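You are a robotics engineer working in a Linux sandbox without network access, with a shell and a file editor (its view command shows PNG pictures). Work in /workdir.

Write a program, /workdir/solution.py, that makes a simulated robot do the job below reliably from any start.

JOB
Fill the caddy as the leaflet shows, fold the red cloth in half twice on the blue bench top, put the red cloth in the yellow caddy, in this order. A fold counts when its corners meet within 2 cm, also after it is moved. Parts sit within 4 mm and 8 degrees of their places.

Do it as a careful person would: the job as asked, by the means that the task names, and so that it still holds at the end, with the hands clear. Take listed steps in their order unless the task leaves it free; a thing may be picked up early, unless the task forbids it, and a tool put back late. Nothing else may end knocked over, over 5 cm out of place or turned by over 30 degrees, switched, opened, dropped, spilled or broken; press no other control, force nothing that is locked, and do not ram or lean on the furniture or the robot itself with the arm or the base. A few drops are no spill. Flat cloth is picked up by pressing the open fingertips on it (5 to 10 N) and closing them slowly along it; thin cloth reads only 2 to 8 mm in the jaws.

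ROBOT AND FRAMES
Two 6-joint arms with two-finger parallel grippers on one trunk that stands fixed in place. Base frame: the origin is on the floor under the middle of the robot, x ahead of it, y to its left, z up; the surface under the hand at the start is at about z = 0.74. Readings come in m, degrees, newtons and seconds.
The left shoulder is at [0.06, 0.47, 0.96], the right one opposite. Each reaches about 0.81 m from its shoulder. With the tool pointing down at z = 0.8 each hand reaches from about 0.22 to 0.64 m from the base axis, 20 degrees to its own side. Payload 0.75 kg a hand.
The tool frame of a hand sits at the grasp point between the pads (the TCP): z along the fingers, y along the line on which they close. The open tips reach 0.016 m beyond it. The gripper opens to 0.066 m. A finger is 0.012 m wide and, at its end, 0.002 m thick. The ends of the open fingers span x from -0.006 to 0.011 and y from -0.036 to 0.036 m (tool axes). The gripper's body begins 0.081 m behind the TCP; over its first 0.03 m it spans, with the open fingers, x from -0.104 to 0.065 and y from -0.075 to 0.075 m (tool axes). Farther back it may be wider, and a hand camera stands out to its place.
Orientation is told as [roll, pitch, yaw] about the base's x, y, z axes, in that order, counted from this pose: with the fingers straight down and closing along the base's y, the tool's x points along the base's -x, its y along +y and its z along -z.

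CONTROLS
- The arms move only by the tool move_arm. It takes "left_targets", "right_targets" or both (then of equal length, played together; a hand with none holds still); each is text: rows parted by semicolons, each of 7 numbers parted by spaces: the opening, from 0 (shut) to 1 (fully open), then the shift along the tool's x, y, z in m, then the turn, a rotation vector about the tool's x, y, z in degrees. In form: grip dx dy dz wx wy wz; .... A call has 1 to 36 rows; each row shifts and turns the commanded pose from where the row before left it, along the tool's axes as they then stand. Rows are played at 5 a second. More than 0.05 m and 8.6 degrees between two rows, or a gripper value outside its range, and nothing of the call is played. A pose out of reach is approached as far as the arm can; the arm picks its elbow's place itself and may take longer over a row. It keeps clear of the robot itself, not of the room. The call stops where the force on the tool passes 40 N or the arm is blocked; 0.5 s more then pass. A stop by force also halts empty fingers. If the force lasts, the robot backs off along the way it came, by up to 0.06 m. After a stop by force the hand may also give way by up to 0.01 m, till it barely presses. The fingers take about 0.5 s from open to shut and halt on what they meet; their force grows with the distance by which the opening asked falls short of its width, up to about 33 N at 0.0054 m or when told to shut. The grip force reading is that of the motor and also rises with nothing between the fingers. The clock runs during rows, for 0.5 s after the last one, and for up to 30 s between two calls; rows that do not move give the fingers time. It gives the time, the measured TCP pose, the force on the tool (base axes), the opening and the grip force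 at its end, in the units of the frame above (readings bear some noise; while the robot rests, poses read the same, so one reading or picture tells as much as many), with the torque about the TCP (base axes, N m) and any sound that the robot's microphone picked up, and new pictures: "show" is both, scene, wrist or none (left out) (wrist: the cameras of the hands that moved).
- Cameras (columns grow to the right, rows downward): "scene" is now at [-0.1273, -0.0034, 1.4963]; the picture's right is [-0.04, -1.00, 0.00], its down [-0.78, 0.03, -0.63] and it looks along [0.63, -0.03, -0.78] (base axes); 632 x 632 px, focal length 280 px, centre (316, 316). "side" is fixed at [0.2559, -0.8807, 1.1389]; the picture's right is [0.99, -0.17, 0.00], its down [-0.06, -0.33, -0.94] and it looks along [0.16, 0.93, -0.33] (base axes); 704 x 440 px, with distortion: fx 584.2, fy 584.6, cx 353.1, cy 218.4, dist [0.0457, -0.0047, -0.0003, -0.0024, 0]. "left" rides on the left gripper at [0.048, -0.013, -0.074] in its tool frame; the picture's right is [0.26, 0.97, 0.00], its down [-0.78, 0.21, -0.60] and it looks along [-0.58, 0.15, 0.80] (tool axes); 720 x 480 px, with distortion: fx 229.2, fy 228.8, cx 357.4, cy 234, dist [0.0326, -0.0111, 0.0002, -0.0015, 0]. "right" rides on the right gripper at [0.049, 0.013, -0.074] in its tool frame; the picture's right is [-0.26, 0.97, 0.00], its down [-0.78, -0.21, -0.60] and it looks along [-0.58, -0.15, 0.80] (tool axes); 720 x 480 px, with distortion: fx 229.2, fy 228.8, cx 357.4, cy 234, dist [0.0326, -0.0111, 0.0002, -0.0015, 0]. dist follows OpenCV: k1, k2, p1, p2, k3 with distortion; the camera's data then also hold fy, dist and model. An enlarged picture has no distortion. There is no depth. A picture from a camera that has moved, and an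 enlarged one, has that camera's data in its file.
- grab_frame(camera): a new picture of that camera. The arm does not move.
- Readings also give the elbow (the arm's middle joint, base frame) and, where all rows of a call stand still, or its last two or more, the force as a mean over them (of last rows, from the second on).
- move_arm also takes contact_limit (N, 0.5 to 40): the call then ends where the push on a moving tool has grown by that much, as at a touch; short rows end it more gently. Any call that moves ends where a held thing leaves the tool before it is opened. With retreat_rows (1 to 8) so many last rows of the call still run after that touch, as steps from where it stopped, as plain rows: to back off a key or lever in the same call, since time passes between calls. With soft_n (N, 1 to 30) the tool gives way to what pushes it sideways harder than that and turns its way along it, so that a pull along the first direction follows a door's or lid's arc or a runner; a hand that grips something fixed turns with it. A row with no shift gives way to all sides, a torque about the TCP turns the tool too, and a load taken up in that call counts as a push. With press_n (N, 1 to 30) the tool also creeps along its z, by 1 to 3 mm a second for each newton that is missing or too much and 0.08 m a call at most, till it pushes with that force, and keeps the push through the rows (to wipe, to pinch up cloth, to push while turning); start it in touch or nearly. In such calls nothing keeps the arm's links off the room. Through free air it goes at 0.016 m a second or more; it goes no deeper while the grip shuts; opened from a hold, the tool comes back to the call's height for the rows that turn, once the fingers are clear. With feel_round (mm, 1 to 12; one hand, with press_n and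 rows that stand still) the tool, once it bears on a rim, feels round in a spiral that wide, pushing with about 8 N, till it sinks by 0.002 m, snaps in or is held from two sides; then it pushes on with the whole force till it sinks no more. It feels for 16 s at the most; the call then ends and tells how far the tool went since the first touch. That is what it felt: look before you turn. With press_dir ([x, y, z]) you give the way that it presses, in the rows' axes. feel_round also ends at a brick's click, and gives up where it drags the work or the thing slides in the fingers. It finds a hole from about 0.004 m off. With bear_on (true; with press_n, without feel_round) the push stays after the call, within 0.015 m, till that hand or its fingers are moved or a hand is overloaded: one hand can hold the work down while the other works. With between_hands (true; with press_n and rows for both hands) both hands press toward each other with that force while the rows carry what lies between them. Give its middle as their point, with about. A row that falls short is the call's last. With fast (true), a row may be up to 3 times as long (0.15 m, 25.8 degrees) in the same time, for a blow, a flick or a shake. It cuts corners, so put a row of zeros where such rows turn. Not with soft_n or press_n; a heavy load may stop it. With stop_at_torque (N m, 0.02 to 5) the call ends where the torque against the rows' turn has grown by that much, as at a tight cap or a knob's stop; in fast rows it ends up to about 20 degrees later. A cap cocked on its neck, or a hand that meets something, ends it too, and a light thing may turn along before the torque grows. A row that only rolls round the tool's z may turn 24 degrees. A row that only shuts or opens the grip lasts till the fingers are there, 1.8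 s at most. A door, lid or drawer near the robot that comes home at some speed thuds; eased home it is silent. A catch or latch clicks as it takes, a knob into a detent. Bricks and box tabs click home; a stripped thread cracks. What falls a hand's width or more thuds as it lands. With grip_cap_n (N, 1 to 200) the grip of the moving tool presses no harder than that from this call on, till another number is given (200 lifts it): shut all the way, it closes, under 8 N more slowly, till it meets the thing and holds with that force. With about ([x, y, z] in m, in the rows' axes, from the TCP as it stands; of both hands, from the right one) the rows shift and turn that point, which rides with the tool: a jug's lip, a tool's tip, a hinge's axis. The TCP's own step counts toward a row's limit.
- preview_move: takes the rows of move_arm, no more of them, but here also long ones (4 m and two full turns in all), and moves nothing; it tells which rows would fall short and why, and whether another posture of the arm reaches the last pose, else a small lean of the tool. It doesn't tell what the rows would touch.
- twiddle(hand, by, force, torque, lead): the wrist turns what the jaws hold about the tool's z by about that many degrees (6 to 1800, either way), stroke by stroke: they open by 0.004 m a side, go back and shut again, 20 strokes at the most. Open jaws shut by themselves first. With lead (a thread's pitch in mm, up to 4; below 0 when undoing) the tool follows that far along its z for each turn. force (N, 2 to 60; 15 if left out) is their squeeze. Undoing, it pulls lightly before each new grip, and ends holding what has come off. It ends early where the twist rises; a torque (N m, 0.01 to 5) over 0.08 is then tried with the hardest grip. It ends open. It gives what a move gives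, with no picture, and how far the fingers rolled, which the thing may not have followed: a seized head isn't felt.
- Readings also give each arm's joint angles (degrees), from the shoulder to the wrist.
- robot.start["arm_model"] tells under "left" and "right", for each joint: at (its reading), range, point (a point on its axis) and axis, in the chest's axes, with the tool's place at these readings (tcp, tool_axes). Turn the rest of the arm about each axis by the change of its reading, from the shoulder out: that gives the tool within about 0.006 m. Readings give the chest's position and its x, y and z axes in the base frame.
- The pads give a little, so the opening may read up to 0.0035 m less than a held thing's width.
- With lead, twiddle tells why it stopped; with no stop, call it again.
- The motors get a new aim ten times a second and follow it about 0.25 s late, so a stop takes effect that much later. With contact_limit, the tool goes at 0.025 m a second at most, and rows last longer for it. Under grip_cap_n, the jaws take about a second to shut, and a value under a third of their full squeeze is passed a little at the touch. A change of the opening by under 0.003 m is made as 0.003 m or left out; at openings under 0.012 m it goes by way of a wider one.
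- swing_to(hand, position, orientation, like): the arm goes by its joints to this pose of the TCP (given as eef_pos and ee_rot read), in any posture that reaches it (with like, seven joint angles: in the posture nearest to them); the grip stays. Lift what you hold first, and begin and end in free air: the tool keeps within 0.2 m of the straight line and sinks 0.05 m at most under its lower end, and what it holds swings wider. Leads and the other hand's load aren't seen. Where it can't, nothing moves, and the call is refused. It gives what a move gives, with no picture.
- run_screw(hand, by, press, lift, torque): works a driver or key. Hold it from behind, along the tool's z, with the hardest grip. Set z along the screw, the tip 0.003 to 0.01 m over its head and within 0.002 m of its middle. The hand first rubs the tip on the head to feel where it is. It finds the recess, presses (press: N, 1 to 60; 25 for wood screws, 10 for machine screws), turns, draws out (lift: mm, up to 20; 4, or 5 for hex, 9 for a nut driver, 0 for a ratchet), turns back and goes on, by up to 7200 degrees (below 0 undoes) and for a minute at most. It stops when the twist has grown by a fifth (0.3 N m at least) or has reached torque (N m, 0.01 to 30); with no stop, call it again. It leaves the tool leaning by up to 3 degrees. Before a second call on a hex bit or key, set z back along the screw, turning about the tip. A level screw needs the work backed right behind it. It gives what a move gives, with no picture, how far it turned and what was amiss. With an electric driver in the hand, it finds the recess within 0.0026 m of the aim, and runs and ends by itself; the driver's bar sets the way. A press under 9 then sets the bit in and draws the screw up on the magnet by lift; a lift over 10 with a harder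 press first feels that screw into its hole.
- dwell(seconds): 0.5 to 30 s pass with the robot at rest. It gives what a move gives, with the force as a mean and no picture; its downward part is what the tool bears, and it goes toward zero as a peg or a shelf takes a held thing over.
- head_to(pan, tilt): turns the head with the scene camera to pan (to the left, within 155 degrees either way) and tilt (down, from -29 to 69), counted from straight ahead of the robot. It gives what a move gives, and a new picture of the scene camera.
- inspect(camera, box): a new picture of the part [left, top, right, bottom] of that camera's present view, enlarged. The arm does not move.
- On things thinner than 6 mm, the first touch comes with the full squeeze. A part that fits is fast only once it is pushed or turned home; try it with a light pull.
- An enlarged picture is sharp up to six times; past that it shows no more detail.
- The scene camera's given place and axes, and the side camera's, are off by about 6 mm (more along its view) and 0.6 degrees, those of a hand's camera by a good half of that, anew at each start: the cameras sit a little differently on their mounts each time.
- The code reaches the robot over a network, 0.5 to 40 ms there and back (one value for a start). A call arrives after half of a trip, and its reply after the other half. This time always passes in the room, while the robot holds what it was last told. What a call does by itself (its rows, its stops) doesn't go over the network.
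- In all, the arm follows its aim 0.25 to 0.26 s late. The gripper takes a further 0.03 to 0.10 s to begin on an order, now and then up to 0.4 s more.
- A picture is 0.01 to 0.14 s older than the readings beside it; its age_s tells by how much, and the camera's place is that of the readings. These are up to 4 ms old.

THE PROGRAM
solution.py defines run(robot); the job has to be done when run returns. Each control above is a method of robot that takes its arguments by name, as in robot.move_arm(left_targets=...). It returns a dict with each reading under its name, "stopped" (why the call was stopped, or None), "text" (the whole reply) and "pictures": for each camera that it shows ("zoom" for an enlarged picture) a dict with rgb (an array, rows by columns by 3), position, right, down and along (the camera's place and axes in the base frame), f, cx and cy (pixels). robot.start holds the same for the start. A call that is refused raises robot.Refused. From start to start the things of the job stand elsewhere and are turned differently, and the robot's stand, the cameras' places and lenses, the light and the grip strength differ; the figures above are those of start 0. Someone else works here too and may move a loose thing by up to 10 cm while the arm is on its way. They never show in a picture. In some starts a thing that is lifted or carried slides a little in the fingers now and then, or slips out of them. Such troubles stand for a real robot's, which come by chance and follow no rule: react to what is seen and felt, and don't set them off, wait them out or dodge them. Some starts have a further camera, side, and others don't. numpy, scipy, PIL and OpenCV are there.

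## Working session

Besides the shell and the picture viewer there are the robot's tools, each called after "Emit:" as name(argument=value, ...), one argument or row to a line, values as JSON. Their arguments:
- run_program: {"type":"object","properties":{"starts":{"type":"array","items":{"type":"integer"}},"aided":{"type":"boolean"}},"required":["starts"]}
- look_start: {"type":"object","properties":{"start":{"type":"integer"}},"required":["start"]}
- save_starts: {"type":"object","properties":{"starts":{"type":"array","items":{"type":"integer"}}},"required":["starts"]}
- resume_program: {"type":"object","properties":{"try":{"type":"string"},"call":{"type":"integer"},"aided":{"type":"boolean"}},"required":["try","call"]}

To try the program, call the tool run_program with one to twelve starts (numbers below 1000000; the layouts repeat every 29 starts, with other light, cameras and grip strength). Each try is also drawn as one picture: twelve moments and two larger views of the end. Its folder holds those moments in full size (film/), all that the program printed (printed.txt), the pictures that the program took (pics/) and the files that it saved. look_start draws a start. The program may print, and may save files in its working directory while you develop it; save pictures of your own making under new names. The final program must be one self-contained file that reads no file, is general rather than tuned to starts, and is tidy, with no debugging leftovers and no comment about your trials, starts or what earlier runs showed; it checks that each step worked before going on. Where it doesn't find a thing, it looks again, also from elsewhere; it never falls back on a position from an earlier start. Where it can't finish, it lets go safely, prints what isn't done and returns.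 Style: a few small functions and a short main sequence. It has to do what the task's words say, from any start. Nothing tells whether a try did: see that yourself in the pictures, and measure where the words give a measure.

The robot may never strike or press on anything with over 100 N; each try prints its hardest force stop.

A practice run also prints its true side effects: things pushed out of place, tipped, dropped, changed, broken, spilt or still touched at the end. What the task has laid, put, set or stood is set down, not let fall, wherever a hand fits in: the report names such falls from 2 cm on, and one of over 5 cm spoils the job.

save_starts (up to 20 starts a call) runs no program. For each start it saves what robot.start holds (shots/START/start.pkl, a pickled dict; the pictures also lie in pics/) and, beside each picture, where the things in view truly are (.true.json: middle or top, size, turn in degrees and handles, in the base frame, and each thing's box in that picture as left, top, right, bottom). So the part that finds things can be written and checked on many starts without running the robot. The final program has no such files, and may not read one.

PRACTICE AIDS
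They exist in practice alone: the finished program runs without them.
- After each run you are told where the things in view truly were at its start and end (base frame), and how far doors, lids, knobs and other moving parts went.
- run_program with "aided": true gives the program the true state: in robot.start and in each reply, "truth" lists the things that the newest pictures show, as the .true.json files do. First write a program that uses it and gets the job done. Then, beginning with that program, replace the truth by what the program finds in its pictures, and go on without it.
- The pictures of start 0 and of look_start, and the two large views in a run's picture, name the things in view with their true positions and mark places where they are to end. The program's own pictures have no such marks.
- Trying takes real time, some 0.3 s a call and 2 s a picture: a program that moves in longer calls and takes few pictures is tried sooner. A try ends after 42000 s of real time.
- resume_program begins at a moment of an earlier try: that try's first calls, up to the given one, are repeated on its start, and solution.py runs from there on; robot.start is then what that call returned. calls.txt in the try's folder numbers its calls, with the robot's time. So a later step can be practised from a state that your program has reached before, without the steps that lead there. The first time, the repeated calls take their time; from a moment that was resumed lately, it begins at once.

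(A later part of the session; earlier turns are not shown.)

Emit:
run_program(
  starts=[240,243,251,252,253,254,255,256,257,258,259,260],
  aided=true,
)

```text
start 240: the program ran to its end; ended at 792 s after 683 calls; force stops 0; side effects: none; picture: runs/136_start240/film.png
truly, at the start (base frame, m): red capped bottle middle [0.301, -0.214, 0.782], turned -134.0 degrees; green capped bottle middle [0.348, 0.022, 0.782], turned -23.0 degrees; blue capped bottle middle [0.331, -0.366, 0.782], turned 43.0 degrees; purple capped bottle middle [0.292, -0.295, 0.782], turned -166.0 degrees; small spirit bottle middle [0.321, -0.09, 0.785], turned 96.0 degrees; thermometer case middle [0.649, 0.074, 0.807], turned -92.0 degrees; black labelling marker middle [0.65, 0.122, 0.807], turned -92.0 degrees; red cloth middle [0.459, 0.298, 0.741], its own corners [[0.291, 0.485, 0.741], [0.32, 0.103, 0.742], [0.618, 0.117, 0.741], [0.589, 0.498, 0.741]], 100% lying open; blue bench top top [0.61, 0.155, 0.74], turned -90.0 degrees; yellow caddy top [0.575, -0.189, 0.745], turned -130.0 degrees; yellow caddy middle [0.557, -0.21, 0.757], turned -130.0 degrees
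truly, at the end (base frame, m): red capped bottle middle [0.433, -0.235, 0.787], turned -145.0 degrees; green capped bottle middle [0.473, -0.261, 0.787], turned -52.0 degrees; blue capped bottle middle [0.513, -0.286, 0.787], turned 51.0 degrees; purple capped bottle middle [0.553, -0.311, 0.787], turned 179.0 degrees; small spirit bottle middle [0.584, -0.332, 0.789], turned 98.0 degrees; thermometer case middle [0.618, -0.334, 0.807], turned -112.0 degrees; black labelling marker middle [0.599, -0.363, 0.807], turned -157.0 degrees; red cloth middle [0.575, -0.178, 0.751], its own corners [[0.684, -0.16, 0.751], [0.682, -0.159, 0.746], [0.692, -0.166, 0.747], [0.682, -0.156, 0.75]], 28% lying open; blue bench top top [0.61, 0.155, 0.74], turned -90.0 degrees; yellow caddy top [0.587, -0.182, 0.745], turned -123.0 degrees; blue cool pack middle [0.36, -0.855, 0.748], turned -6.0 degrees

start 243: the program ran to its end; ended at 740 s after 632 calls; force stops 0; side effects: none; picture: runs/136_start243/film.png
truly, at the start (base frame, m): red capped bottle middle [0.441, -0.057, 0.782], turned 107.0 degrees; green capped bottle middle [0.527, -0.088, 0.782], turned 82.0 degrees; blue capped bottle middle [0.258, -0.264, 0.782], turned -56.0 degrees; purple capped bottle middle [0.278, -0.095, 0.782], turned -170.0 degrees; small spirit bottle middle [0.366, -0.072, 0.785], turned -2.0 degrees; thermometer case middle [0.599, -0.009, 0.807], turned -98.0 degrees; black labelling marker middle [0.605, 0.039, 0.807], turned -98.0 degrees; red cloth middle [0.384, 0.208, 0.741], its own corners [[0.218, 0.397, 0.741], [0.242, 0.015, 0.742], [0.54, 0.025, 0.741], [0.517, 0.406, 0.741]], 100% lying open; blue bench top top [0.56, 0.105, 0.74], turned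 -90.0 degrees; yellow caddy top [0.48, -0.325, 0.745], turned 110.0 degrees; yellow caddy middle [0.471, -0.299, 0.757], turned 110.0 degrees; pen stand middle [0.602, 0.015, 0.755], turned -98.0 degrees
truly, at the end (base frame, m): red capped bottle middle [0.536, -0.171, 0.787], turned 147.0 degrees; green capped bottle middle [0.491, -0.185, 0.787], turned 129.0 degrees; blue capped bottle middle [0.447, -0.2, 0.787], turned -118.0 degrees; purple capped bottle middle [0.402, -0.215, 0.787], turned 174.0 degrees; small spirit bottle middle [0.367, -0.227, 0.789], turned -2.0 degrees; thermometer case middle [0.345, -0.253, 0.807], turned -98.0 degrees; black labelling marker middle [0.333, -0.22, 0.807], turned -128.0 degrees; red cloth middle [0.496, -0.334, 0.755], its own corners [[0.433, -0.426, 0.751], [0.435, -0.422, 0.746], [0.428, -0.428, 0.747], [0.44, -0.424, 0.749]], 26% lying open; blue bench top top [0.56, 0.105, 0.74], turned -90.0 degrees; yellow caddy top [0.483, -0.323, 0.745], turned 108.0 degrees; blue cool pack middle [0.31, -0.905, 0.748], turned -6.0 degrees

start 251: the program ran to its end; ended at 864 s after 723 calls; force stops 1, the hardest at 40 N; side effects: none; picture: runs/136_start251/film.png
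truly, at the start (base frame, m): red capped bottle middle [0.289, -0.35, 0.782], turned 91.0 degrees; green capped bottle middle [0.371, -0.133, 0.782], turned 115.0 degrees; blue capped bottle middle [0.24, -0.276, 0.782], turned -91.0 degrees; purple capped bottle middle [0.265, -0.432, 0.782], turned -9.0 degrees; small spirit bottle middle [0.232, -0.227, 0.785], turned -100.0 degrees; thermometer case middle [0.604, -0.099, 0.807], turned -100.0 degrees; black labelling marker middle [0.612, -0.052, 0.807], turned -100.0 degrees; red cloth middle [0.418, 0.088, 0.741], its own corners [[0.254, 0.279, 0.741], [0.274, -0.103, 0.742], [0.573, -0.097, 0.741], [0.553, 0.285, 0.741]], 100% lying open; blue bench top top [0.56, 0.005, 0.74], turned -90.0 degrees; yellow caddy top [0.509, -0.32, 0.745], turned -172.0 degrees; yellow caddy middle [0.481, -0.324, 0.757], turned -172.0 degrees; pen stand middle [0.608, -0.076, 0.755], turned -100.0 degrees
truly, at the end (base frame, m): red capped bottle middle [0.373, -0.235, 0.787], turned 97.0 degrees; green capped bottle middle [0.38, -0.281, 0.787], turned 94.0 degrees; blue capped bottle middle [0.384, -0.327, 0.787], turned -124.0 degrees; purple capped bottle middle [0.389, -0.374, 0.787], turned -1.0 degrees; small spirit bottle middle [0.393, -0.41, 0.789], turned -150.0 degrees; thermometer case middle [0.414, -0.438, 0.807], turned -71.0 degrees; black labelling marker middle [0.379, -0.442, 0.808], turned -140.0 degrees; red cloth middle [0.513, -0.319, 0.757], its own corners [[0.601, -0.39, 0.751], [0.608, -0.37, 0.746], [0.608, -0.387, 0.747], [0.602, -0.379, 0.749]], 24% lying open; blue bench top top [0.56, 0.005, 0.74], turned -90.0 degrees; yellow caddy top [0.512, -0.318, 0.745], turned -174.0 degrees

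start 252: the program ran to its end; ended at 768 s after 657 calls; force stops 0; side effects: none; picture: runs/136_start252/film.png
truly, at the start (base frame, m): red capped bottle middle [0.25, -0.37, 0.782], turned -162.0 degrees; green capped bottle middle [0.357, -0.086, 0.782], turned -113.0 degrees; blue capped bottle middle [0.317, -0.362, 0.782], turned -67.0 degrees; purple capped bottle middle [0.346, -0.226, 0.782], turned -123.0 degrees; small spirit bottle middle [0.342, -0.148, 0.785], turned -35.0 degrees; thermometer case middle [0.61, -0.069, 0.807], turned -84.0 degrees; black labelling marker middle [0.606, -0.021, 0.807], turned -84.0 degrees; red cloth middle [0.397, 0.171, 0.741], its own corners [[0.242, 0.369, 0.741], [0.245, -0.014, 0.742], [0.543, -0.021, 0.741], [0.541, 0.361, 0.741]], 100% lying open; blue bench top top [0.56, 0.055, 0.74], turned -90.0 degrees; yellow caddy top [0.567, -0.257, 0.745], turned 178.0 degrees; yellow caddy middle [0.539, -0.256, 0.757], turned 178.0 degrees; pen stand middle [0.608, -0.045, 0.755], turned -84.0 degrees
truly, at the end (base frame, m): red capped bottle middle [0.471, -0.135, 0.787], turned -156.0 degrees; green capped bottle middle [0.464, -0.181, 0.787], turned -150.0 degrees; blue capped bottle middle [0.455, -0.227, 0.787], turned -53.0 degrees; purple capped bottle middle [0.449, -0.274, 0.787], turned -139.0 degrees; small spirit bottle middle [0.442, -0.311, 0.789], turned -70.0 degrees; thermometer case middle [0.455, -0.344, 0.807], turned -122.0 degrees; black labelling marker middle [0.421, -0.338, 0.808], turned -112.0 degrees; red cloth middle [0.582, -0.248, 0.751], its own corners [[0.646, -0.343, 0.751], [0.649, -0.336, 0.746], [0.64, -0.343, 0.748], [0.647, -0.334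, 0.749]], 27% lying open; blue bench top top [0.56, 0.055, 0.74], turned -90.0 degrees; yellow caddy top [0.582, -0.253, 0.745], turned 171.0 degrees

start 253: the program ran to its end; ended at 616 s after 553 calls; force stops 0; side effects: none; picture: runs/136_start253/film.png
truly, at the start (base frame, m): red capped bottle middle [0.276, -0.443, 0.782], turned 178.0 degrees; green capped bottle middle [0.284, -0.244, 0.782], turned 101.0 degrees; blue capped bottle middle [0.327, -0.587, 0.782], turned 141.0 degrees; purple capped bottle middle [0.335, -0.172, 0.782], turned 89.0 degrees; small spirit bottle middle [0.439, -0.173, 0.785], turned -179.0 degrees; thermometer case middle [0.614, -0.236, 0.807], turned -87.0 degrees; black labelling marker middle [0.612, -0.188, 0.807], turned -87.0 degrees; red cloth middle [0.377, 0.079, 0.741], its own corners [[0.209, 0.266, 0.741], [0.237, -0.115, 0.742], [0.536, -0.102, 0.741], [0.508, 0.278, 0.741]], 100% lying open; blue bench top top [0.56, -0.045, 0.74], turned -90.0 degrees; yellow caddy top [0.447, -0.434, 0.745], turned 91.0 degrees; yellow caddy middle [0.447, -0.406, 0.757], turned 91.0 degrees; pen stand middle [0.613, -0.212, 0.755], turned -87.0 degrees; leaflet middle [0.719, 0.143, 0.873], turned -103.0 degrees
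truly, at the end (base frame, m): red capped bottle middle [0.563, -0.343, 0.787], turned 135.0 degrees; green capped bottle middle [0.516, -0.336, 0.787], turned 122.0 degrees; blue capped bottle middle [0.47, -0.329, 0.787], turned -134.0 degrees; purple capped bottle middle [0.423, -0.323, 0.787], turned 60.0 degrees; small spirit bottle middle [0.385, -0.319, 0.789], turned 163.0 degrees; thermometer case middle [0.353, -0.332, 0.807], turned -85.0 degrees; black labelling marker middle [0.358, -0.298, 0.807], turned -98.0 degrees; red cloth middle [0.453, -0.454, 0.752], its own corners [[0.363, -0.521, 0.752], [0.369, -0.523, 0.746], [0.361, -0.518, 0.747], [0.368, -0.522, 0.75]], 26% lying open; blue bench top top [0.56, -0.045, 0.74], turned -90.0 degrees; yellow caddy top [0.447, -0.456, 0.745], turned 82.0 degrees

start 254: the program ran to its end; ended at 769 s after 670 calls; force stops 0; side effects: none; picture: runs/136_start254/film.png
truly, at the start (base frame, m): red capped bottle middle [0.297, -0.306, 0.782], turned -107.0 degrees; green capped bottle middle [0.274, -0.135, 0.782], turned -90.0 degrees; blue capped bottle middle [0.319, -0.209, 0.782], turned -173.0 degrees; purple capped bottle middle [0.34, -0.522, 0.782], turned 178.0 degrees; small spirit bottle middle [0.29, -0.4, 0.785], turned 161.0 degrees; thermometer case middle [0.663, -0.127, 0.807], turned -81.0 degrees; black labelling marker middle [0.655, -0.08, 0.807], turned -81.0 degrees; red cloth middle [0.388, 0.114, 0.741], its own corners [[0.209, 0.29, 0.741], [0.261, -0.089, 0.742], [0.558, -0.057, 0.741], [0.506, 0.321, 0.741]], 100% lying open; blue bench top top [0.56, 0.005, 0.74], turned -90.0 degrees; yellow caddy top [0.554, -0.321, 0.745], turned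 172.0 degrees; yellow caddy middle [0.526, -0.317, 0.757], turned 172.0 degrees; pen stand middle [0.659, -0.104, 0.755], turned -81.0 degrees; leaflet middle [0.727, 0.201, 0.873], turned -99.0 degrees
truly, at the end (base frame, m): red capped bottle middle [0.473, -0.192, 0.787], turned -135.0 degrees; green capped bottle middle [0.461, -0.237, 0.787], turned -126.0 degrees; blue capped bottle middle [0.45, -0.283, 0.787], turned 161.0 degrees; purple capped bottle middle [0.438, -0.329, 0.787], turned -160.0 degrees; small spirit bottle middle [0.43, -0.365, 0.789], turned 149.0 degrees; thermometer case middle [0.44, -0.398, 0.807], turned -105.0 degrees; black labelling marker middle [0.406, -0.391, 0.807], turned -108.0 degrees; red cloth middle [0.576, -0.312, 0.75], its own corners [[0.627, -0.413, 0.752], [0.629, -0.405, 0.746], [0.622, -0.416, 0.746], [0.627, -0.41, 0.75]], 27% lying open; blue bench top top [0.56, 0.005, 0.74], turned -90.0 degrees; yellow caddy top [0.573, -0.319, 0.745], turned 166.0 degrees

start 255: the program ran to its end; ended at 692 s after 617 calls; force stops 0; side effects: none; picture: runs/136_start255/film.png
truly, at the start (base frame, m): red capped bottle middle [0.268, -0.536, 0.782], turned 158.0 degrees; green capped bottle middle [0.476, -0.12, 0.782], turned 154.0 degrees; blue capped bottle middle [0.276, -0.342, 0.782], turned -62.0 degrees; purple capped bottle middle [0.237, -0.421, 0.782], turned -87.0 degrees; small spirit bottle middle [0.385, -0.136, 0.785], turned 146.0 degrees; thermometer case middle [0.615, -0.082, 0.807], turned -71.0 degrees; black labelling marker middle [0.599, -0.037, 0.807], turned -71.0 degrees; red cloth middle [0.385, 0.134, 0.741], its own corners [[0.227, 0.329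, 0.741], [0.236, -0.053, 0.742], [0.534, -0.055, 0.741], [0.526, 0.327, 0.741]], 100% lying open; blue bench top top [0.56, 0.005, 0.74], turned -90.0 degrees; yellow caddy top [0.453, -0.36, 0.745], turned 12.0 degrees; yellow caddy middle [0.48, -0.354, 0.757], turned 12.0 degrees; pen stand middle [0.607, -0.06, 0.755], turned -71.0 degrees
truly, at the end (base frame, m): red capped bottle middle [0.597, -0.425, 0.787], turned -178.0 degrees; green capped bottle middle [0.587, -0.38, 0.787], turned 126.0 degrees; blue capped bottle middle [0.576, -0.334, 0.787], turned -82.0 degrees; purple capped bottle middle [0.565, -0.288, 0.787], turned -86.0 degrees; small spirit bottle middle [0.558, -0.251, 0.789], turned 116.0 degrees; thermometer case middle [0.534, -0.227, 0.807], turned -66.0 degrees; black labelling marker middle [0.568, -0.219, 0.807], turned -123.0 degrees; red cloth middle [0.449, -0.362, 0.753], its own corners [[0.356, -0.291, 0.751], [0.358, -0.308, 0.746], [0.359, -0.297, 0.748], [0.357, -0.301, 0.749]], 26% lying open; blue bench top top [0.56, 0.005, 0.74], turned -90.0 degrees; yellow caddy top [0.45, -0.358, 0.745], turned 13.0 degrees

start 256: the program ran to its end; ended at 757 s after 659 calls; force stops 0; side effects: none; picture: runs/136_start256/film.png
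truly, at the start (base frame, m): red capped bottle middle [0.28, -0.271, 0.782], turned 38.0 degrees; green capped bottle middle [0.263, -0.107, 0.782], turned -157.0 degrees; blue capped bottle middle [0.361, -0.404, 0.782], turned 89.0 degrees; purple capped bottle middle [0.434, -0.023, 0.782], turned 118.0 degrees; small spirit bottle middle [0.528, -0.03, 0.785], turned 12.0 degrees; thermometer case middle [0.597, 0.017, 0.807], turned -102.0 degrees; black labelling marker middle [0.607, 0.064, 0.807], turned -102.0 degrees; red cloth middle [0.386, 0.219, 0.741], its own corners [[0.214, 0.403, 0.741], [0.25, 0.022, 0.742], [0.548, 0.041, 0.741], [0.512, 0.421, 0.741]], 100% lying open; blue bench top top [0.56, 0.105, 0.74], turned -90.0 degrees; yellow caddy top [0.51, -0.223, 0.745], turned 166.0 degrees; yellow caddy middle [0.483, -0.216, 0.757], turned 166.0 degrees; pen stand middle [0.602, 0.04, 0.755], turned -102.0 degrees
truly, at the end (base frame, m): red capped bottle middle [0.422, -0.099, 0.787], turned 5.0 degrees; green capped bottle middle [0.407, -0.144, 0.787], turned 178.0 degrees; blue capped bottle middle [0.394, -0.189, 0.787], turned 117.0 degrees; purple capped bottle middle [0.379, -0.233, 0.787], turned 104.0 degrees; small spirit bottle middle [0.369, -0.27, 0.789], turned -6.0 degrees; thermometer case middle [0.376, -0.304, 0.807], turned -160.0 degrees; black labelling marker middle [0.342, -0.294, 0.807], turned -163.0 degrees; red cloth middle [0.515, -0.228, 0.751], its own corners [[0.569, -0.326, 0.751], [0.565, -0.327, 0.746], [0.563, -0.334, 0.748], [0.563, -0.323, 0.749]], 27% lying open; blue bench top top [0.56, 0.105, 0.74], turned -90.0 degrees; yellow caddy top [0.514, -0.232, 0.745], turned 163.0 degrees; blue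 cool pack middle [0.31, -0.905, 0.748], turned -6.0 degrees

start 257: the program ran to its end; ended at 742 s after 629 calls; force stops 0; side effects: none; picture: runs/136_start257/film.png
truly, at the start (base frame, m): red capped bottle middle [0.274, -0.332, 0.782], turned -130.0 degrees; green capped bottle middle [0.273, -0.052, 0.782], turned -88.0 degrees; blue capped bottle middle [0.34, -0.419, 0.782], turned 169.0 degrees; purple capped bottle middle [0.272, -0.188, 0.782], turned 21.0 degrees; small spirit bottle middle [0.237, -0.244, 0.785], turned 54.0 degrees; thermometer case middle [0.599, -0.02, 0.807], turned -84.0 degrees; black labelling marker middle [0.595, 0.027, 0.807], turned -84.0 degrees; red cloth middle [0.403, 0.221, 0.741], its own corners [[0.24, 0.412, 0.741], [0.259, 0.03, 0.742], [0.557, 0.036, 0.741], [0.539, 0.417, 0.741]], 100% lying open; blue bench top top [0.56, 0.105, 0.74], turned -90.0 degrees; yellow caddy top [0.455, -0.172, 0.745], turned -90.0 degrees; yellow caddy middle [0.455, -0.2, 0.757], turned -90.0 degrees; pen stand middle [0.597, 0.004, 0.755], turned -84.0 degrees
truly, at the end (base frame, m): red capped bottle middle [0.37, -0.297, 0.787], turned -124.0 degrees; green capped bottle middle [0.417, -0.292, 0.787], turned -115.0 degrees; blue capped bottle middle [0.464, -0.287, 0.787], turned -178.0 degrees; purple capped bottle middle [0.511, -0.281, 0.787], turned -4.0 degrees; small spirit bottle middle [0.549, -0.277, 0.789], turned -27.0 degrees; thermometer case middle [0.576, -0.256, 0.807], turned -115.0 degrees; black labelling marker middle [0.58, -0.291, 0.808], turned -104.0 degrees; red cloth middle [0.452, -0.176, 0.759], its own corners [[0.524, -0.086, 0.759], [0.515, -0.078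, 0.746], [0.53, -0.078, 0.746], [0.393, -0.171, 0.748]], 24% lying open; blue bench top top [0.56, 0.105, 0.74], turned -90.0 degrees; yellow caddy top [0.456, -0.159, 0.745], turned -84.0 degrees; blue cool pack middle [0.31, -0.905, 0.748], turned -6.0 degrees

start 258: the program ran to its end; ended at 826 s after 653 calls; force stops 0; side effects: none; picture: runs/136_start258/film.png
truly, at the start (base frame, m): red capped bottle middle [0.277, -0.309, 0.782], turned 68.0 degrees; green capped bottle middle [0.304, -0.063, 0.782], turned 6.0 degrees; blue capped bottle middle [0.363, -0.399, 0.782], turned 19.0 degrees; purple capped bottle middle [0.257, -0.128, 0.782], turned -161.0 degrees; small spirit bottle middle [0.481, -0.031, 0.785], turned 89.0 degrees; thermometer case middle [0.607, -0.024, 0.807], turned -87.0 degrees; black labelling marker middle [0.605, 0.024, 0.807], turned -87.0 degrees; red cloth middle [0.414, 0.266, 0.741], its own corners [[0.259, 0.464, 0.741], [0.261, 0.082, 0.742], [0.56, 0.074, 0.741], [0.558, 0.456, 0.741]], 100% lying open; blue bench top top [0.56, 0.105, 0.74], turned -90.0 degrees; yellow caddy top [0.445, -0.22, 0.745], turned 0.0 degrees; yellow caddy middle [0.473, -0.22, 0.757], turned 0.0 degrees; pen stand middle [0.606, 0.0, 0.755], turned -87.0 degrees
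truly, at the end (base frame, m): red capped bottle middle [0.571, -0.317, 0.787], turned 65.0 degrees; green capped bottle middle [0.573, -0.271, 0.787], turned -33.0 degrees; blue capped bottle middle [0.572, -0.224, 0.787], turned 31.0 degrees; purple capped bottle middle [0.571, -0.176, 0.787], turned 175.0 degrees; small spirit bottle middle [0.571, -0.138, 0.789], turned 69.0 degrees; thermometer case middle [0.552, -0.11, 0.807], turned -79.0 degrees; black labelling marker middle [0.588, -0.109, 0.807], turned -114.0 degrees; red cloth middle [0.445, -0.216, 0.754], its own corners [[0.358, -0.151, 0.752], [0.362, -0.153, 0.746], [0.36, -0.141, 0.747], [0.359, -0.152, 0.75]], 26% lying open; blue bench top top [0.56, 0.105, 0.74], turned -90.0 degrees; yellow caddy top [0.443, -0.219, 0.745], turned 1.0 degrees; blue cool pack middle [0.31, -0.905, 0.748], turned -6.0 degrees

start 259: the program ran to its end; ended at 801 s after 696 calls; force stops 0; side effects: none; picture: runs/136_start259/film.png
truly, at the start (base frame, m): red capped bottle middle [0.286, -0.228, 0.782], turned -8.0 degrees; green capped bottle middle [0.275, -0.078, 0.782], turned -94.0 degrees; blue capped bottle middle [0.281, -0.354, 0.782], turned 61.0 degrees; purple capped bottle middle [0.536, -0.022, 0.782], turned -164.0 degrees; small spirit bottle middle [0.361, -0.014, 0.785], turned -85.0 degrees; thermometer case middle [0.612, 0.018, 0.807], turned -93.0 degrees; black labelling marker middle [0.615, 0.066, 0.807], turned -93.0 degrees; red cloth middle [0.413, 0.227, 0.741], its own corners [[0.25, 0.419, 0.741], [0.268, 0.037, 0.742], [0.566, 0.041, 0.741], [0.549, 0.423, 0.741]], 100% lying open; blue bench top top [0.56, 0.105, 0.74], turned -90.0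 degrees; yellow caddy top [0.515, -0.244, 0.745], turned 166.0 degrees; yellow caddy middle [0.488, -0.237, 0.757], turned 166.0 degrees; pen stand middle [0.613, 0.042, 0.755], turned -93.0 degrees
truly, at the end (base frame, m): red capped bottle middle [0.43, -0.121, 0.787], turned -11.0 degrees; green capped bottle middle [0.417, -0.165, 0.787], turned -100.0 degrees; blue capped bottle middle [0.403, -0.21, 0.787], turned 84.0 degrees; purple capped bottle middle [0.389, -0.254, 0.787], turned -171.0 degrees; small spirit bottle middle [0.377, -0.29, 0.789], turned -116.0 degrees; thermometer case middle [0.384, -0.325, 0.807], turned -141.0 degrees; black labelling marker middle [0.351, -0.314, 0.807], turned -141.0 degrees; red cloth middle [0.525, -0.262, 0.755], its own corners [[0.582, -0.358, 0.751], [0.583, -0.349, 0.746], [0.578, -0.357, 0.747], [0.579, -0.352, 0.75]], 25% lying open; blue bench top top [0.56, 0.105, 0.74], turned -90.0 degrees; yellow caddy top [0.523, -0.253, 0.745], turned 163.0 degrees; blue cool pack middle [0.31, -0.905, 0.748], turned -6.0 degrees

start 260: the program ran to its end; ended at 720 s after 632 calls; force stops 0; side effects: none; picture: runs/136_start260/film.png
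truly, at the start (base frame, m): red capped bottle middle [0.336, -0.406, 0.782], turned -97.0 degrees; green capped bottle middle [0.446, -0.541, 0.782], turned -136.0 degrees; blue capped bottle middle [0.352, -0.307, 0.782], turned -153.0 degrees; purple capped bottle middle [0.453, -0.121, 0.782], turned -34.0 degrees; small spirit bottle middle [0.337, -0.247, 0.785], turned 89.0 degrees; thermometer case middle [0.589, -0.17, 0.807], turned -99.0 degrees; black labelling marker middle [0.596, -0.122, 0.807], turned -99.0 degrees; red cloth middle [0.419, 0.154, 0.741], its own corners [[0.247, 0.337, 0.741], [0.284, -0.044, 0.742], [0.582, -0.024, 0.741], [0.545, 0.356, 0.741]], 100% lying open; blue bench top top [0.56, 0.005, 0.74], turned -90.0 degrees; yellow caddy top [0.593, -0.339, 0.745], turned -178.0 degrees; yellow caddy middle [0.565, -0.34, 0.757], turned -178.0 degrees; pen stand middle [0.593, -0.146, 0.755], turned -99.0 degrees; leaflet middle [0.758, 0.078, 0.873], turned -88.0 degrees
truly, at the end (base frame, m): red capped bottle middle [0.49, -0.228, 0.787], turned -83.0 degrees; green capped bottle middle [0.486, -0.275, 0.787], turned -114.0 degrees; blue capped bottle middle [0.48, -0.322, 0.787], turned -166.0 degrees; purple capped bottle middle [0.474, -0.369, 0.787], turned -75.0 degrees; small spirit bottle middle [0.471, -0.406, 0.789], turned 49.0 degrees; thermometer case middle [0.485, -0.439, 0.807], turned -130.0 degrees; black labelling marker middle [0.45, -0.435, 0.807], turned -121.0 degrees; red cloth middle [0.601, -0.34, 0.754], its own corners [[0.67, -0.428, 0.75], [0.671, -0.432, 0.746], [0.672, -0.43, 0.748], [0.638, -0.434, 0.749]], 25% lying open; blue bench top top [0.56, 0.005, 0.74], turned -90.0 degrees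; yellow caddy top [0.607, -0.341, 0.745], turned 174.0 degrees
```

```bash
cd /workdir && python3 sm.py 136
```

```text
240 L8 ~th1 ~ma1 FILL@370 {410.8 stopped in row 10 (right hand): th} Q-8/-2 f1:14/12 d[2,3] f2:14 2h turn:13 hang:11 laid:11 in:13 bay:13 3h bay:14 The job is done.
243 L11 ~th1 ~ma2 FILL@366 {392.8 stopped in row 10 (left hand): the} Q0/3 f1:14/11 d[2,7] f2:15 2h turn:14 hang:11 laid:11 in:12 bay:12 2h bay:13 The job is done.
251 L19 %sp+ ~ma3 FILL@334 {356.8 stopped in row 10 (right hand): th} {359.2 stopped in row 1 (right hand): the} <ped in row 1 (right hand): the force on the to> {393.3 stopped in row 10 (left hand): the} {394.4 stopped in row 1 (left hand): the } Q-7/-3 {467.6 stopped in row 10 (left hand): the} Q-4/0 f1:17/14 d[-4,-7] f2:20 3h turn:19 hang:22 laid:22 in:20 bay:20 3h bay:22 The job is done.
252 L20 ~th2 ~ma1 FILL@369 Q-5/-2 f1:15/18 d[2,0] f2:17 3h turn:18 hang:17 laid:17 in:14 bay:14 2h bay:12 The job is done.
253 L21 FILL@295 {316.3 stopped in row 5 (left hand): the } Q-2/-1 f1:13/13 d[3,-2] f2:13 1h turn:13 hang:15 laid:15 in:11 bay:11 1h bay:9 The job is done.
254 L22 %sp+ ~th1 ~ma0 %ma+ FILL@351 {376.3 stopped in row 2 (left hand): the } Q-4/-3 f1:11/10 d[2,-2] f2:13 4h turn:11 hang:14 laid:14 in:10 bay:10 2h bay:13 The job is done.
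255 L23 %re+ ~th1 ~ma2 FILL@379 {400.9 stopped in row 4 (left hand): the } {404.3 stopped in row 7 (left hand): the } Q-3/0 f1:13/12 d[0,-9] f2:22 1h turn:21 hang:23 laid:22 in:19 bay:19 1h bay:18 The job is done.
256 L24 ~th1 ~ma1 FILL@381 {405.5 stopped in row 10 (left hand): the} Q-18/-4 f1:11/9 d[2,1] f2:10 1h turn:10 hang:11 laid:11 in:9 bay:9 2h bay:11 The job is done.
257 L25 ~th0 ~ma0 %ma+ FILL@375 Q0/0 f1:14/13 d[-19,86] f2:180 2h turn:182 hang:175 laid:145 in:162 bay:162 2h bay:166 The job is done.
258 L26 %pu+ %bl+ %re+ ~th1 %th- %th- %th- %th+ ~ma1 %ma+ FILL@507 {545.5 stopped in row 10 (left hand): the} {546.5 stopped in row 1 (left hand): the } Q-3/3 f1:13/11 d[0,10] f2:35 1h turn:25 hang:13 laid:12 in:12 bay:12 1h bay:12 The job is done.
259 L27 ~th1 ~ma0 FILL@383 Q-11/3 f1:13/9 d[-1,2] f2:10 3h turn:10 hang:13 laid:14 in:10 bay:10 3h bay:10 The job is done.
260 L28 %re+ FILL@299 {323.6 stopped in row 10 (right hand): th} Q29/-5 f1:36/7 d[-14,-3] f2:36 2h turn:36 hang:35 laid:34 in:37 bay:37 3h <fingers missed the caddy's wall> 1h bay:34 The job is done.
```

```bash
cd /workdir && for s in 257 258; do echo == $s; awk '/SAVE fold1/,/SAVE fold /' runs/136_start$s/log.txt | cut -c1-250; done; ls runs/136_start257/ runs/136_start257/pics | head -30
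```

```text
== 257
SAVE fold1 429.6
C see 430.6 [456, 395, 1] rel [[10, -382, 0], [9, -395, 0], [4, -13, 2]] S 395 pairs 14 13 0.759 0.55 
  seen [[7, 8], [6, 1], [0, 2], [-2, 1]] box-own [-135, -10] [-144, -12] size [139, 384] 0
brink 0.7264
felt [-0. -1.] [1, 2, -3] [-2.3, -4.0, 12.6]
felt [-0. -1.] [-1, 1, 0] [4.0, 5.5, 10.7]
felt [-1. -0.] [0, 0, 1] [5.5, 17.7, -9.3]
off l t 450.1 [0.397 0.749 0.751] [ 5.  -0.6 10.2  1.  -1.  -0.2] F [-7.1, -8.6, -0.2] gap 0.0 24.6
C see 455.9 [456, 395, 1] rel [[10, -382, 0], [9, -395, 0], [4, -13, 2]] S 395 pairs 14 13 0.759 0.55 
  seen [[7, 8], [6, 1], [0, 2], [-2, 1]] box-own [-135, -10] [-144, -12] size [139, 384] 0
edge [  13.5 -364.7    0.7] 0.394
F edge [[-7, 0, 1], [-3, -14, 3], [-2, -383, 1], [-3, -396, 1]] d [-3, 382] S 395 0.066
sight left 87 139 [ 1.5  0.5 -8.9  0.1 -0.1  0.2] True
felt [-0. -1.] [-1, 0, -3] [-2.2, 0.2, 9.3]
felt [-0. -1.] [4, -2, 2] [-0.1, 0.5, 4.4]
slid l t 472.8 [0.377 0.692 0.756] [ 0.9 -4.7 -2.9 -0.3  0.1  0.4] F [-7.0, -7.8, 10.6] gap 0.066 0.0
C see 478.2 [436, 752, -9] rel [[9, -379, 10], [8, -392, 11], [4, -10, 11]] S 392 pairs 15 13 0.759 0.55 
  seen [[6, 12], [4, 6], [-1, 4], [3, -8]] box-own [-137, -5] [-146, -8] size [142, 380] 0
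edge [-8.6 -2.6  0.7] 0.394
F edge [[-6, -6, -9], [-2, -16, 2], [-2, -385, 1], [-3, -398, 2]] d [-1, 381] S 392 0.066
align [-3, 0, 0]
align [1, 0, 0]
under l t 495.7 [0.384 0.724 0.747] [-0.9 -0.3 -0.   0.1  0.2 -0.1] F [8.9, 11.4, -7.5] gap 0.0655 0.1
shut l t 498.8 [0.387 0.745 0.766] [ 2.8  4.8  6.4  0.9 -0.3  0.2] F [-8.3, -10.9, 3.3] gap 0.0022 33.1
F shut [[-7, -7, 17], [-2, -17, 11], [-2, -385, 1], [-3, -398, 2]] d [-2, 380] S 391 0.0022
  tool [[-50, 10, -12], [-54, -282, 229], [-53, -293, 236], [-55, 5, -1]] 0.0022 33.1
switch [-1.8 -0.5 -2.9  0.1  0.2  0.2]
drift [0, 0, 0] [1, 2, 0] 0.394
F mid [[-8, -346, 55], [-22, -213, 4], [-2, -386, 1], [-3, -398, 1]] d [-13, 112] S 185 0.0017
drift [0, 0, 0] [1, 2, 0] 0.394
drift [0, 0, 0] [1, 1, 0] 0.394
drift [0, 0, 0] [1, 1, 0] 0.394
drift [0, 0, 0] [1, 1, 0] 0.394
laid l t 508.1 [0.391 0.373 0.767] [ 1.1 -0.1 -0.   0.  -0.1 -0.1] F [-7.7, 4.9, 3.4] gap 0.0017 32.9
F laid [[-10, -392, 14], [-31, -221, 7], [-2, -387, 1], [-2, -399, 1]] d [-19, 86] S 180 0.0017
F fold2 [[-11, -390, 7], [-32, -221, 7], [-2, -386, 1], [-3, -399, 2]] d [-19, 86] S 180 0.0266
C see 515.7 [435, 367, 7] rel [[9, 5, -6], [8, -8, -5], [-23, 169, 0]] S 180 pairs 171 13 0.786 0.27 
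  seen [[13, 18], [0, 4], [-1, 4], [16, 8]] box-own [-123, 207] [-153, -6] size [150, 200] -8
SAVE fold 516.5
== 258
SAVE fold1 577.8
C see 578.8 [462, 406, 1] rel [[9, -382, 0], [9, -393, 1], [6, -11, 1]] S 393 pairs 13 11 0.759 0.55 
  seen [[7, 6], [9, 2], [0, 2], [-2, 1]] box-own [-135, -12] [-138, -10] size [134, 382] 1
brink 0.7262
felt [-0. -1.] [1, 1, 0] [-5.3, -7.4, 13.7]
felt [-1. -0.] [0, 0, 0] [1.6, 11.5, -8.3]
off l t 593.6 [0.395 0.749 0.749] [ 2.6 -1.   8.6  0.7 -0.9  0.2] F [-6.9, -8.6, 0.5] gap 0.0 25.6
C see 599.4 [462, 406, 1] rel [[9, -382, 0], [9, -393, 1], [6, -11, 1]] S 393 pairs 13 11 0.759 0.55 
  seen [[7, 6], [9, 2], [0, 2], [-2, 1]] box-own [-135, -12] [-138, -10] size [134, 382] 1
edge [  20.2 -353.7    0.6] 0.391
F edge [[-8, 0, 1], [-3, -11, 2], [-4, -382, 1], [-4, -393, 2]] d [-2, 382] S 393 0.0657
sight left 76 139 [ 1.9 -0.  -7.6  0.  -0.   0.2] True
felt [-0. -1.] [-2, 2, -4] [-0.5, 0.1, 8.5]
felt [-0. -1.] [-3, 1, -2] [3.6, -2.5, 5.1]
slid l t 615.4 [0.381 0.695 0.759] [ 4.1 -1.3 -0.4  0.2 -0.4  0.2] F [-8.5, -8.4, 11.0] gap 0.0657 0.1
C see 620.8 [443, 755, -14] rel [[4, -376, 15], [4, -388, 16], [6, -7, 12]] S 388 pairs 15 12 0.759 0.54 
  seen [[6, 9], [10, 5], [0, 4], [1, -9]] box-own [-136, -3] [-139, -7] size [137, 380] 1
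edge [-0.5  1.4  0.1] 0.391
F edge [[-7, -6, -14], [-1, -13, -2], [-3, -382, 1], [-4, -394, 2]] d [0, 379] S 388 0.0657
align [-3, 1, 0]
align [0, 0, 0]
under l t 637.6 [0.394 0.726 0.749] [ 2.   2.7  1.5  0.6 -0.3  0.2] F [0.4, -0.3, -6.4] gap 0.0657 0.1
shut l t 640.7 [0.393 0.742 0.764] [ 0.9  1.9  4.   0.2 -0.2  0.2] F [-4.5, -6.6, 3.5] gap 0.0024 32.9
F shut [[-13, -4, 17], [-3, -13, 15], [-2, -380, 1], [-3, -392, 2]] d [-5, 378] S 388 0.0024
  tool [[-46, 16, -20], [-56, -271, 223], [-55, -281, 230], [-56, 10, -13]] 0.0024 32.9
switch [-1.7 -0.8 -0.3  0.  -0.   0.1]
drift [0, 1, 0] [3, 4, 0] 0.391
F mid [[-10, -335, 66], [-7, -346, 43], [-2, -380, 1], [-3, -392, 2]] d [-6, 46] S 86 0.0021
drift [0, 1, 0] [3, 4, 0] 0.391
drift [0, 1, 0] [3, 4, 0] 0.391
drift [0, 1, 0] [3, 4, 0] 0.391
drift [0, 1, 0] [3, 4, 0] 0.391
laid l t 650.1 [0.397 0.387 0.765] [ 0.7 -0.2 -1.5 -0.1  0.1 -0.1] F [7.0, -3.1, -3.8] gap 0.0021 32.9
F laid [[-9, -374, 35], [-1, -381, 14], [-3, -380, 1], [-3, -392, 2]] d [-2, 9] S 38 0.0021
F fold2 [[-6, -372, 30], [1, -381, 5], [-2, -380, 1], [-3, -392, 2]] d [0, 10] S 35 0.0267
C see 657.8 [444, 389, 30] rel [[4, -8, -29], [4, -20, -28], [7, -9, -25]] S 35 pairs 27 12 0.775 0.28 
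  seen [[8, 12], [7, 7], [0, 3], [13, 6]] box-own [-133, 184] [-144, -6] size [159, 191] -2
SAVE fold 658.6
runs/136_start257/:
calls.txt
check.pkl
d.pkl
fill.pkl
film
film.png
fold.pkl
fold1.pkl
laid.pkl
log.txt
pics
pinch.pkl
printed.txt
put_away.pkl
solution.py
turned.pkl

runs/136_start257/pics:
000_left.json
000_left.png
000_right.json
000_right.png
000_scene.json
000_scene.png
000_side.json
000_side.png
003_scene.json
003_scene.png
004_zoom.json
```

```bash
cd /workdir && cat src/x_dev2.py; echo == 260; awk '/SAVE fill/,/SAVE fold1/' runs/136_start260/log.txt | cut -c1-250
```

```text
V=dict(off=.0035,tilt=6,most=41,skip=0,tab=.024,gx=.06,hz=.003,hn=4,ex=.008,ey=.002)
def own(cell): return apply(cell.G, TRUTH['red cloth']['own_corners'])
def spread(c): return int(round(1e3*max(norm(a-b) for a in c for b in c)))
def mm(x): return (np.array(x)*1e3).round().astype(int).tolist()
def cloth_truth(cell,tag,seen=None,pic=False,F=None):
    if not TRUTH: return
    if pic:
        m=apply(cell.G,TRUTH['red cloth']['centre']); t=cell.left.tip(); m=(m+t)/2 if t[2]<1.06 else m; m[2]=.8; cell.scene(m+np.array([[-.15,.25,-.06],[.15,-.25,0],[.15,.2,.14],[-.15,-.25,-.06]]))
    c=own(cell); t=TRUTH['red cloth']
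    print('C',tag,cell.reply['time_s'],mm(c[0]-[0,0,BENCH]),'rel',mm(c[1:]-c[0]),'S',spread(c),'pairs',spread(c[[0,3]]),spread(c[[1,2]]),t['top_z'],t['lies_open'],
      '' if F is None else ('inF',mm(apply(inv(F),c)[:,:2].mean(0)),mm(apply(inv(F),apply(cell.G,t['corners']))[:,:2])))
    if seen is not None: print('  seen',mm((seen.corners-apply(cell.G,t['corners'])[[np.argmin(norm(apply(cell.G,t['corners'])-k,axis=1)) for k in seen.corners]])[:,:2]),'box-own',mm((seen.corner(0)-c[0])[:2]),mm((seen.corner(1)-c[1])[:2]),'size',mm([seen.depth,seen.width]),round(np.degrees(heading(seen.ahead))))
def intool(arm):
    if TRUTH: print('  tool',mm(apply(inv(arm.hand()@TIP),own(arm.cell))),arm.reading('finger_gap'),arm.reading('gripper_force'))
def caddy_truth(cell,pose):
    if not TRUTH: return
    t=TRUTH['yellow caddyT']; T=cell.G@frame(turn(UP*rad(t['yaw'])),(*t['top'][:2],BENCH))@frame(origin=(.028,0,0))
    print('caddy',T[:2,3],t['yaw'],'off plan',(gap(pose,T)*U).round()[[0,1,5]],'seen',(gap(T,cell.caddy)*U).round()[[0,1,5]],[np.r_[e[0],e[2]].round().astype(int).tolist() for p in PARTS for e in [err(cell,p,seat(T,p))] if e])
def begin(robot,arms=(0,1)):
    cell=Cell(robot); _note(robot.start); k=layout(); survey(cell); cell.G=to_scene(cell)
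    for i in arms: calibrate(cell.arms[i]); cell.arms[i].park()
    return cell,k
def save(cell,name='state'):
    if not TRUTH: return
    cell.clear(); cell.left.swing(tool_pose((0.27,0.62,1.085),rad(35))); print('SAVE',name,cell.reply['time_s']); pickle.dump(dict(start=getattr(cell,'first',cell.robot.start),more=getattr(cell,'more',{}),errors=[(a.errors,a.doubt,a.aim,a.leaning) for a in cell.arms],caddy=cell.caddy,G=cell.G,se=cell.scene_error,pan=round(cell.reply['head pan, tilt'][0]/10)*10),open(name+'.pkl','wb'))
def start_no(robot):
    import glob
    for f in glob.glob('/workdir/shots/*/start.pkl'):
        s=pickle.load(open(f,'rb'))
        if s['left_joint angles']==robot.start['left_joint angles'] and np.allclose(s['pictures']['scene']['position'],robot.start['pictures']['scene']['position'],atol=1e-5): return int(f.split('/')[-2])
    return -1
def inF(cell,tag,F,pic=False):
    if not TRUTH: return
    if pic: cell.scene(apply(F,[[-.18,.03,0],[.05,-.42,0],[.05,.03,.2],[-.18,-.42,0]]))
    c=apply(inv(F),own(cell)); print('F',tag,mm(c[[0,3,1,2]]),'d',mm((c[[0,3]].mean(0)-c[[1,2]].mean(0))[:2]),'S',spread(c),cell.left.reading('finger_gap'))
def ab(cell,poses):
    if not TRUTH: return
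    cell.view=cell.scene(box_round(cell.cloth.outline,.04)); c=own(cell); out=[]
    for arm,n,f in ((cell.left,0,3),(cell.right,1,2)):
        u=unit(c[f]-c[n]); t=arm.tip(); out.append(np.array([(t-c[n])@u,(c[f]-t)@u]))
    return np.array(out)
def pack(v): return dict(rgb=cv2.imencode('.png',v.rgb.astype(np.uint8))[1],pose=v.pose,focal=v.focal,centre=v.centre,dist=v.dist)
def pinch_note(cell,poses,A):
    if not TRUTH: return
    C=ab(cell,poses)
    print('Q',*[f"| t{np.degrees(np.arccos(-poses[a][2,2])):.0f} {mm(A[i,0]-A[i,1])} {mm(A[i]-C[i])} ={mm(C[i,0]-C[i,1])} g{a.reading('finger_gap')*1e4:.0f}" for i,a in enumerate(poses)])
    pickle.dump(dict(before=pack(cell.cloth.view),after=pack(cell.view),tips=[a.tip() for a in poses],own=own(cell),A=A,C=C,gaps=[a.reading('finger_gap') for a in poses]),open('pinch.pkl','ab'))
def lnote(cell,tag):
    if not TRUTH: return
    cell.scene([[.28,-.03,.74],[.6,-.03,.74],[.55,.25,.92],[.28,.25,.74]]); c=own(cell); l,r=cell.left.tip(),cell.right.tip()
    print('L',tag,'left',mm(c[0]-l),mm(c[3]-l),'right',mm(c[1]-r),mm(c[2]-r),'pairs',spread(c[[0,3]]),spread(c[[1,2]]),'bend',[round(float(a.bend(a.hand())),2) for a in cell.arms])
== 260
SAVE fill 299.5
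C see 300.7 [257, 336, 1] rel [[36, -381, 1], [334, -361, 0], [298, 19, 0]] S 492 pairs 299 299 0.743 1.0 
  seen [[-3, 4], [-3, 5], [-2, 7], [0, 7]] box-own [-4, 4] [-7, 4] size [301, 382] 5
C see 301.8 [257, 336, 1] rel [[36, -381, 1], [334, -361, 0], [298, 19, 0]] S 492 pairs 299 299 0.743 1.0 
  seen [[-3, 4], [-3, 4], [-1, 7], [0, 7]] box-own [-4, 4] [-7, 3] size [303, 383] 6
sight left 108 158 [3.5 2.  4.2 0.1 0.6 0.3] True
sight right 109 158 [-4.2  2.7  1.9 -0.3 -0.3  0.1] True
felt [-0. -1.] [1, 3, 0] [-0.9, 1.6, 11.4]
felt [-0. -1.] [0, -1, 2] [12.7, 13.9, 19.4]
STOP 323.6 stopped in row 10 (right hand): the held thing left the tool; the commanded pose is now th [([0.4367, -0.038, 0.7584], [7.5, 7.7, 3.0])]
FIRM [(0.0028, 5.1)]
Q | t6 10 [11, 30] =29 g18 | t6 -8 [18, 21] =-5 g21
drawn [12, 14]
L hang left [11, 10, -150] [21, 10, -104] right [5, -6, -133] [33, -5, -127] pairs 47 29 bend [0.53, 0.64]
L down left [151, 11, -8] [114, 13, -6] right [126, -8, -11] [132, -5, -10] pairs 37 7 bend [0.22, 0.69]
C see 352.5 [486, 383, 1] rel [[-18, -382, 0], [-12, -379, 1], [-36, 2, 2]] S 384 pairs 36 7 0.758 0.54 
  seen [[5, 10], [5, 4], [-2, 5], [0, 7]] box-own [-157, 0] [-139, 1] size [156, 380] 1
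SAVE fold1 353.3
```

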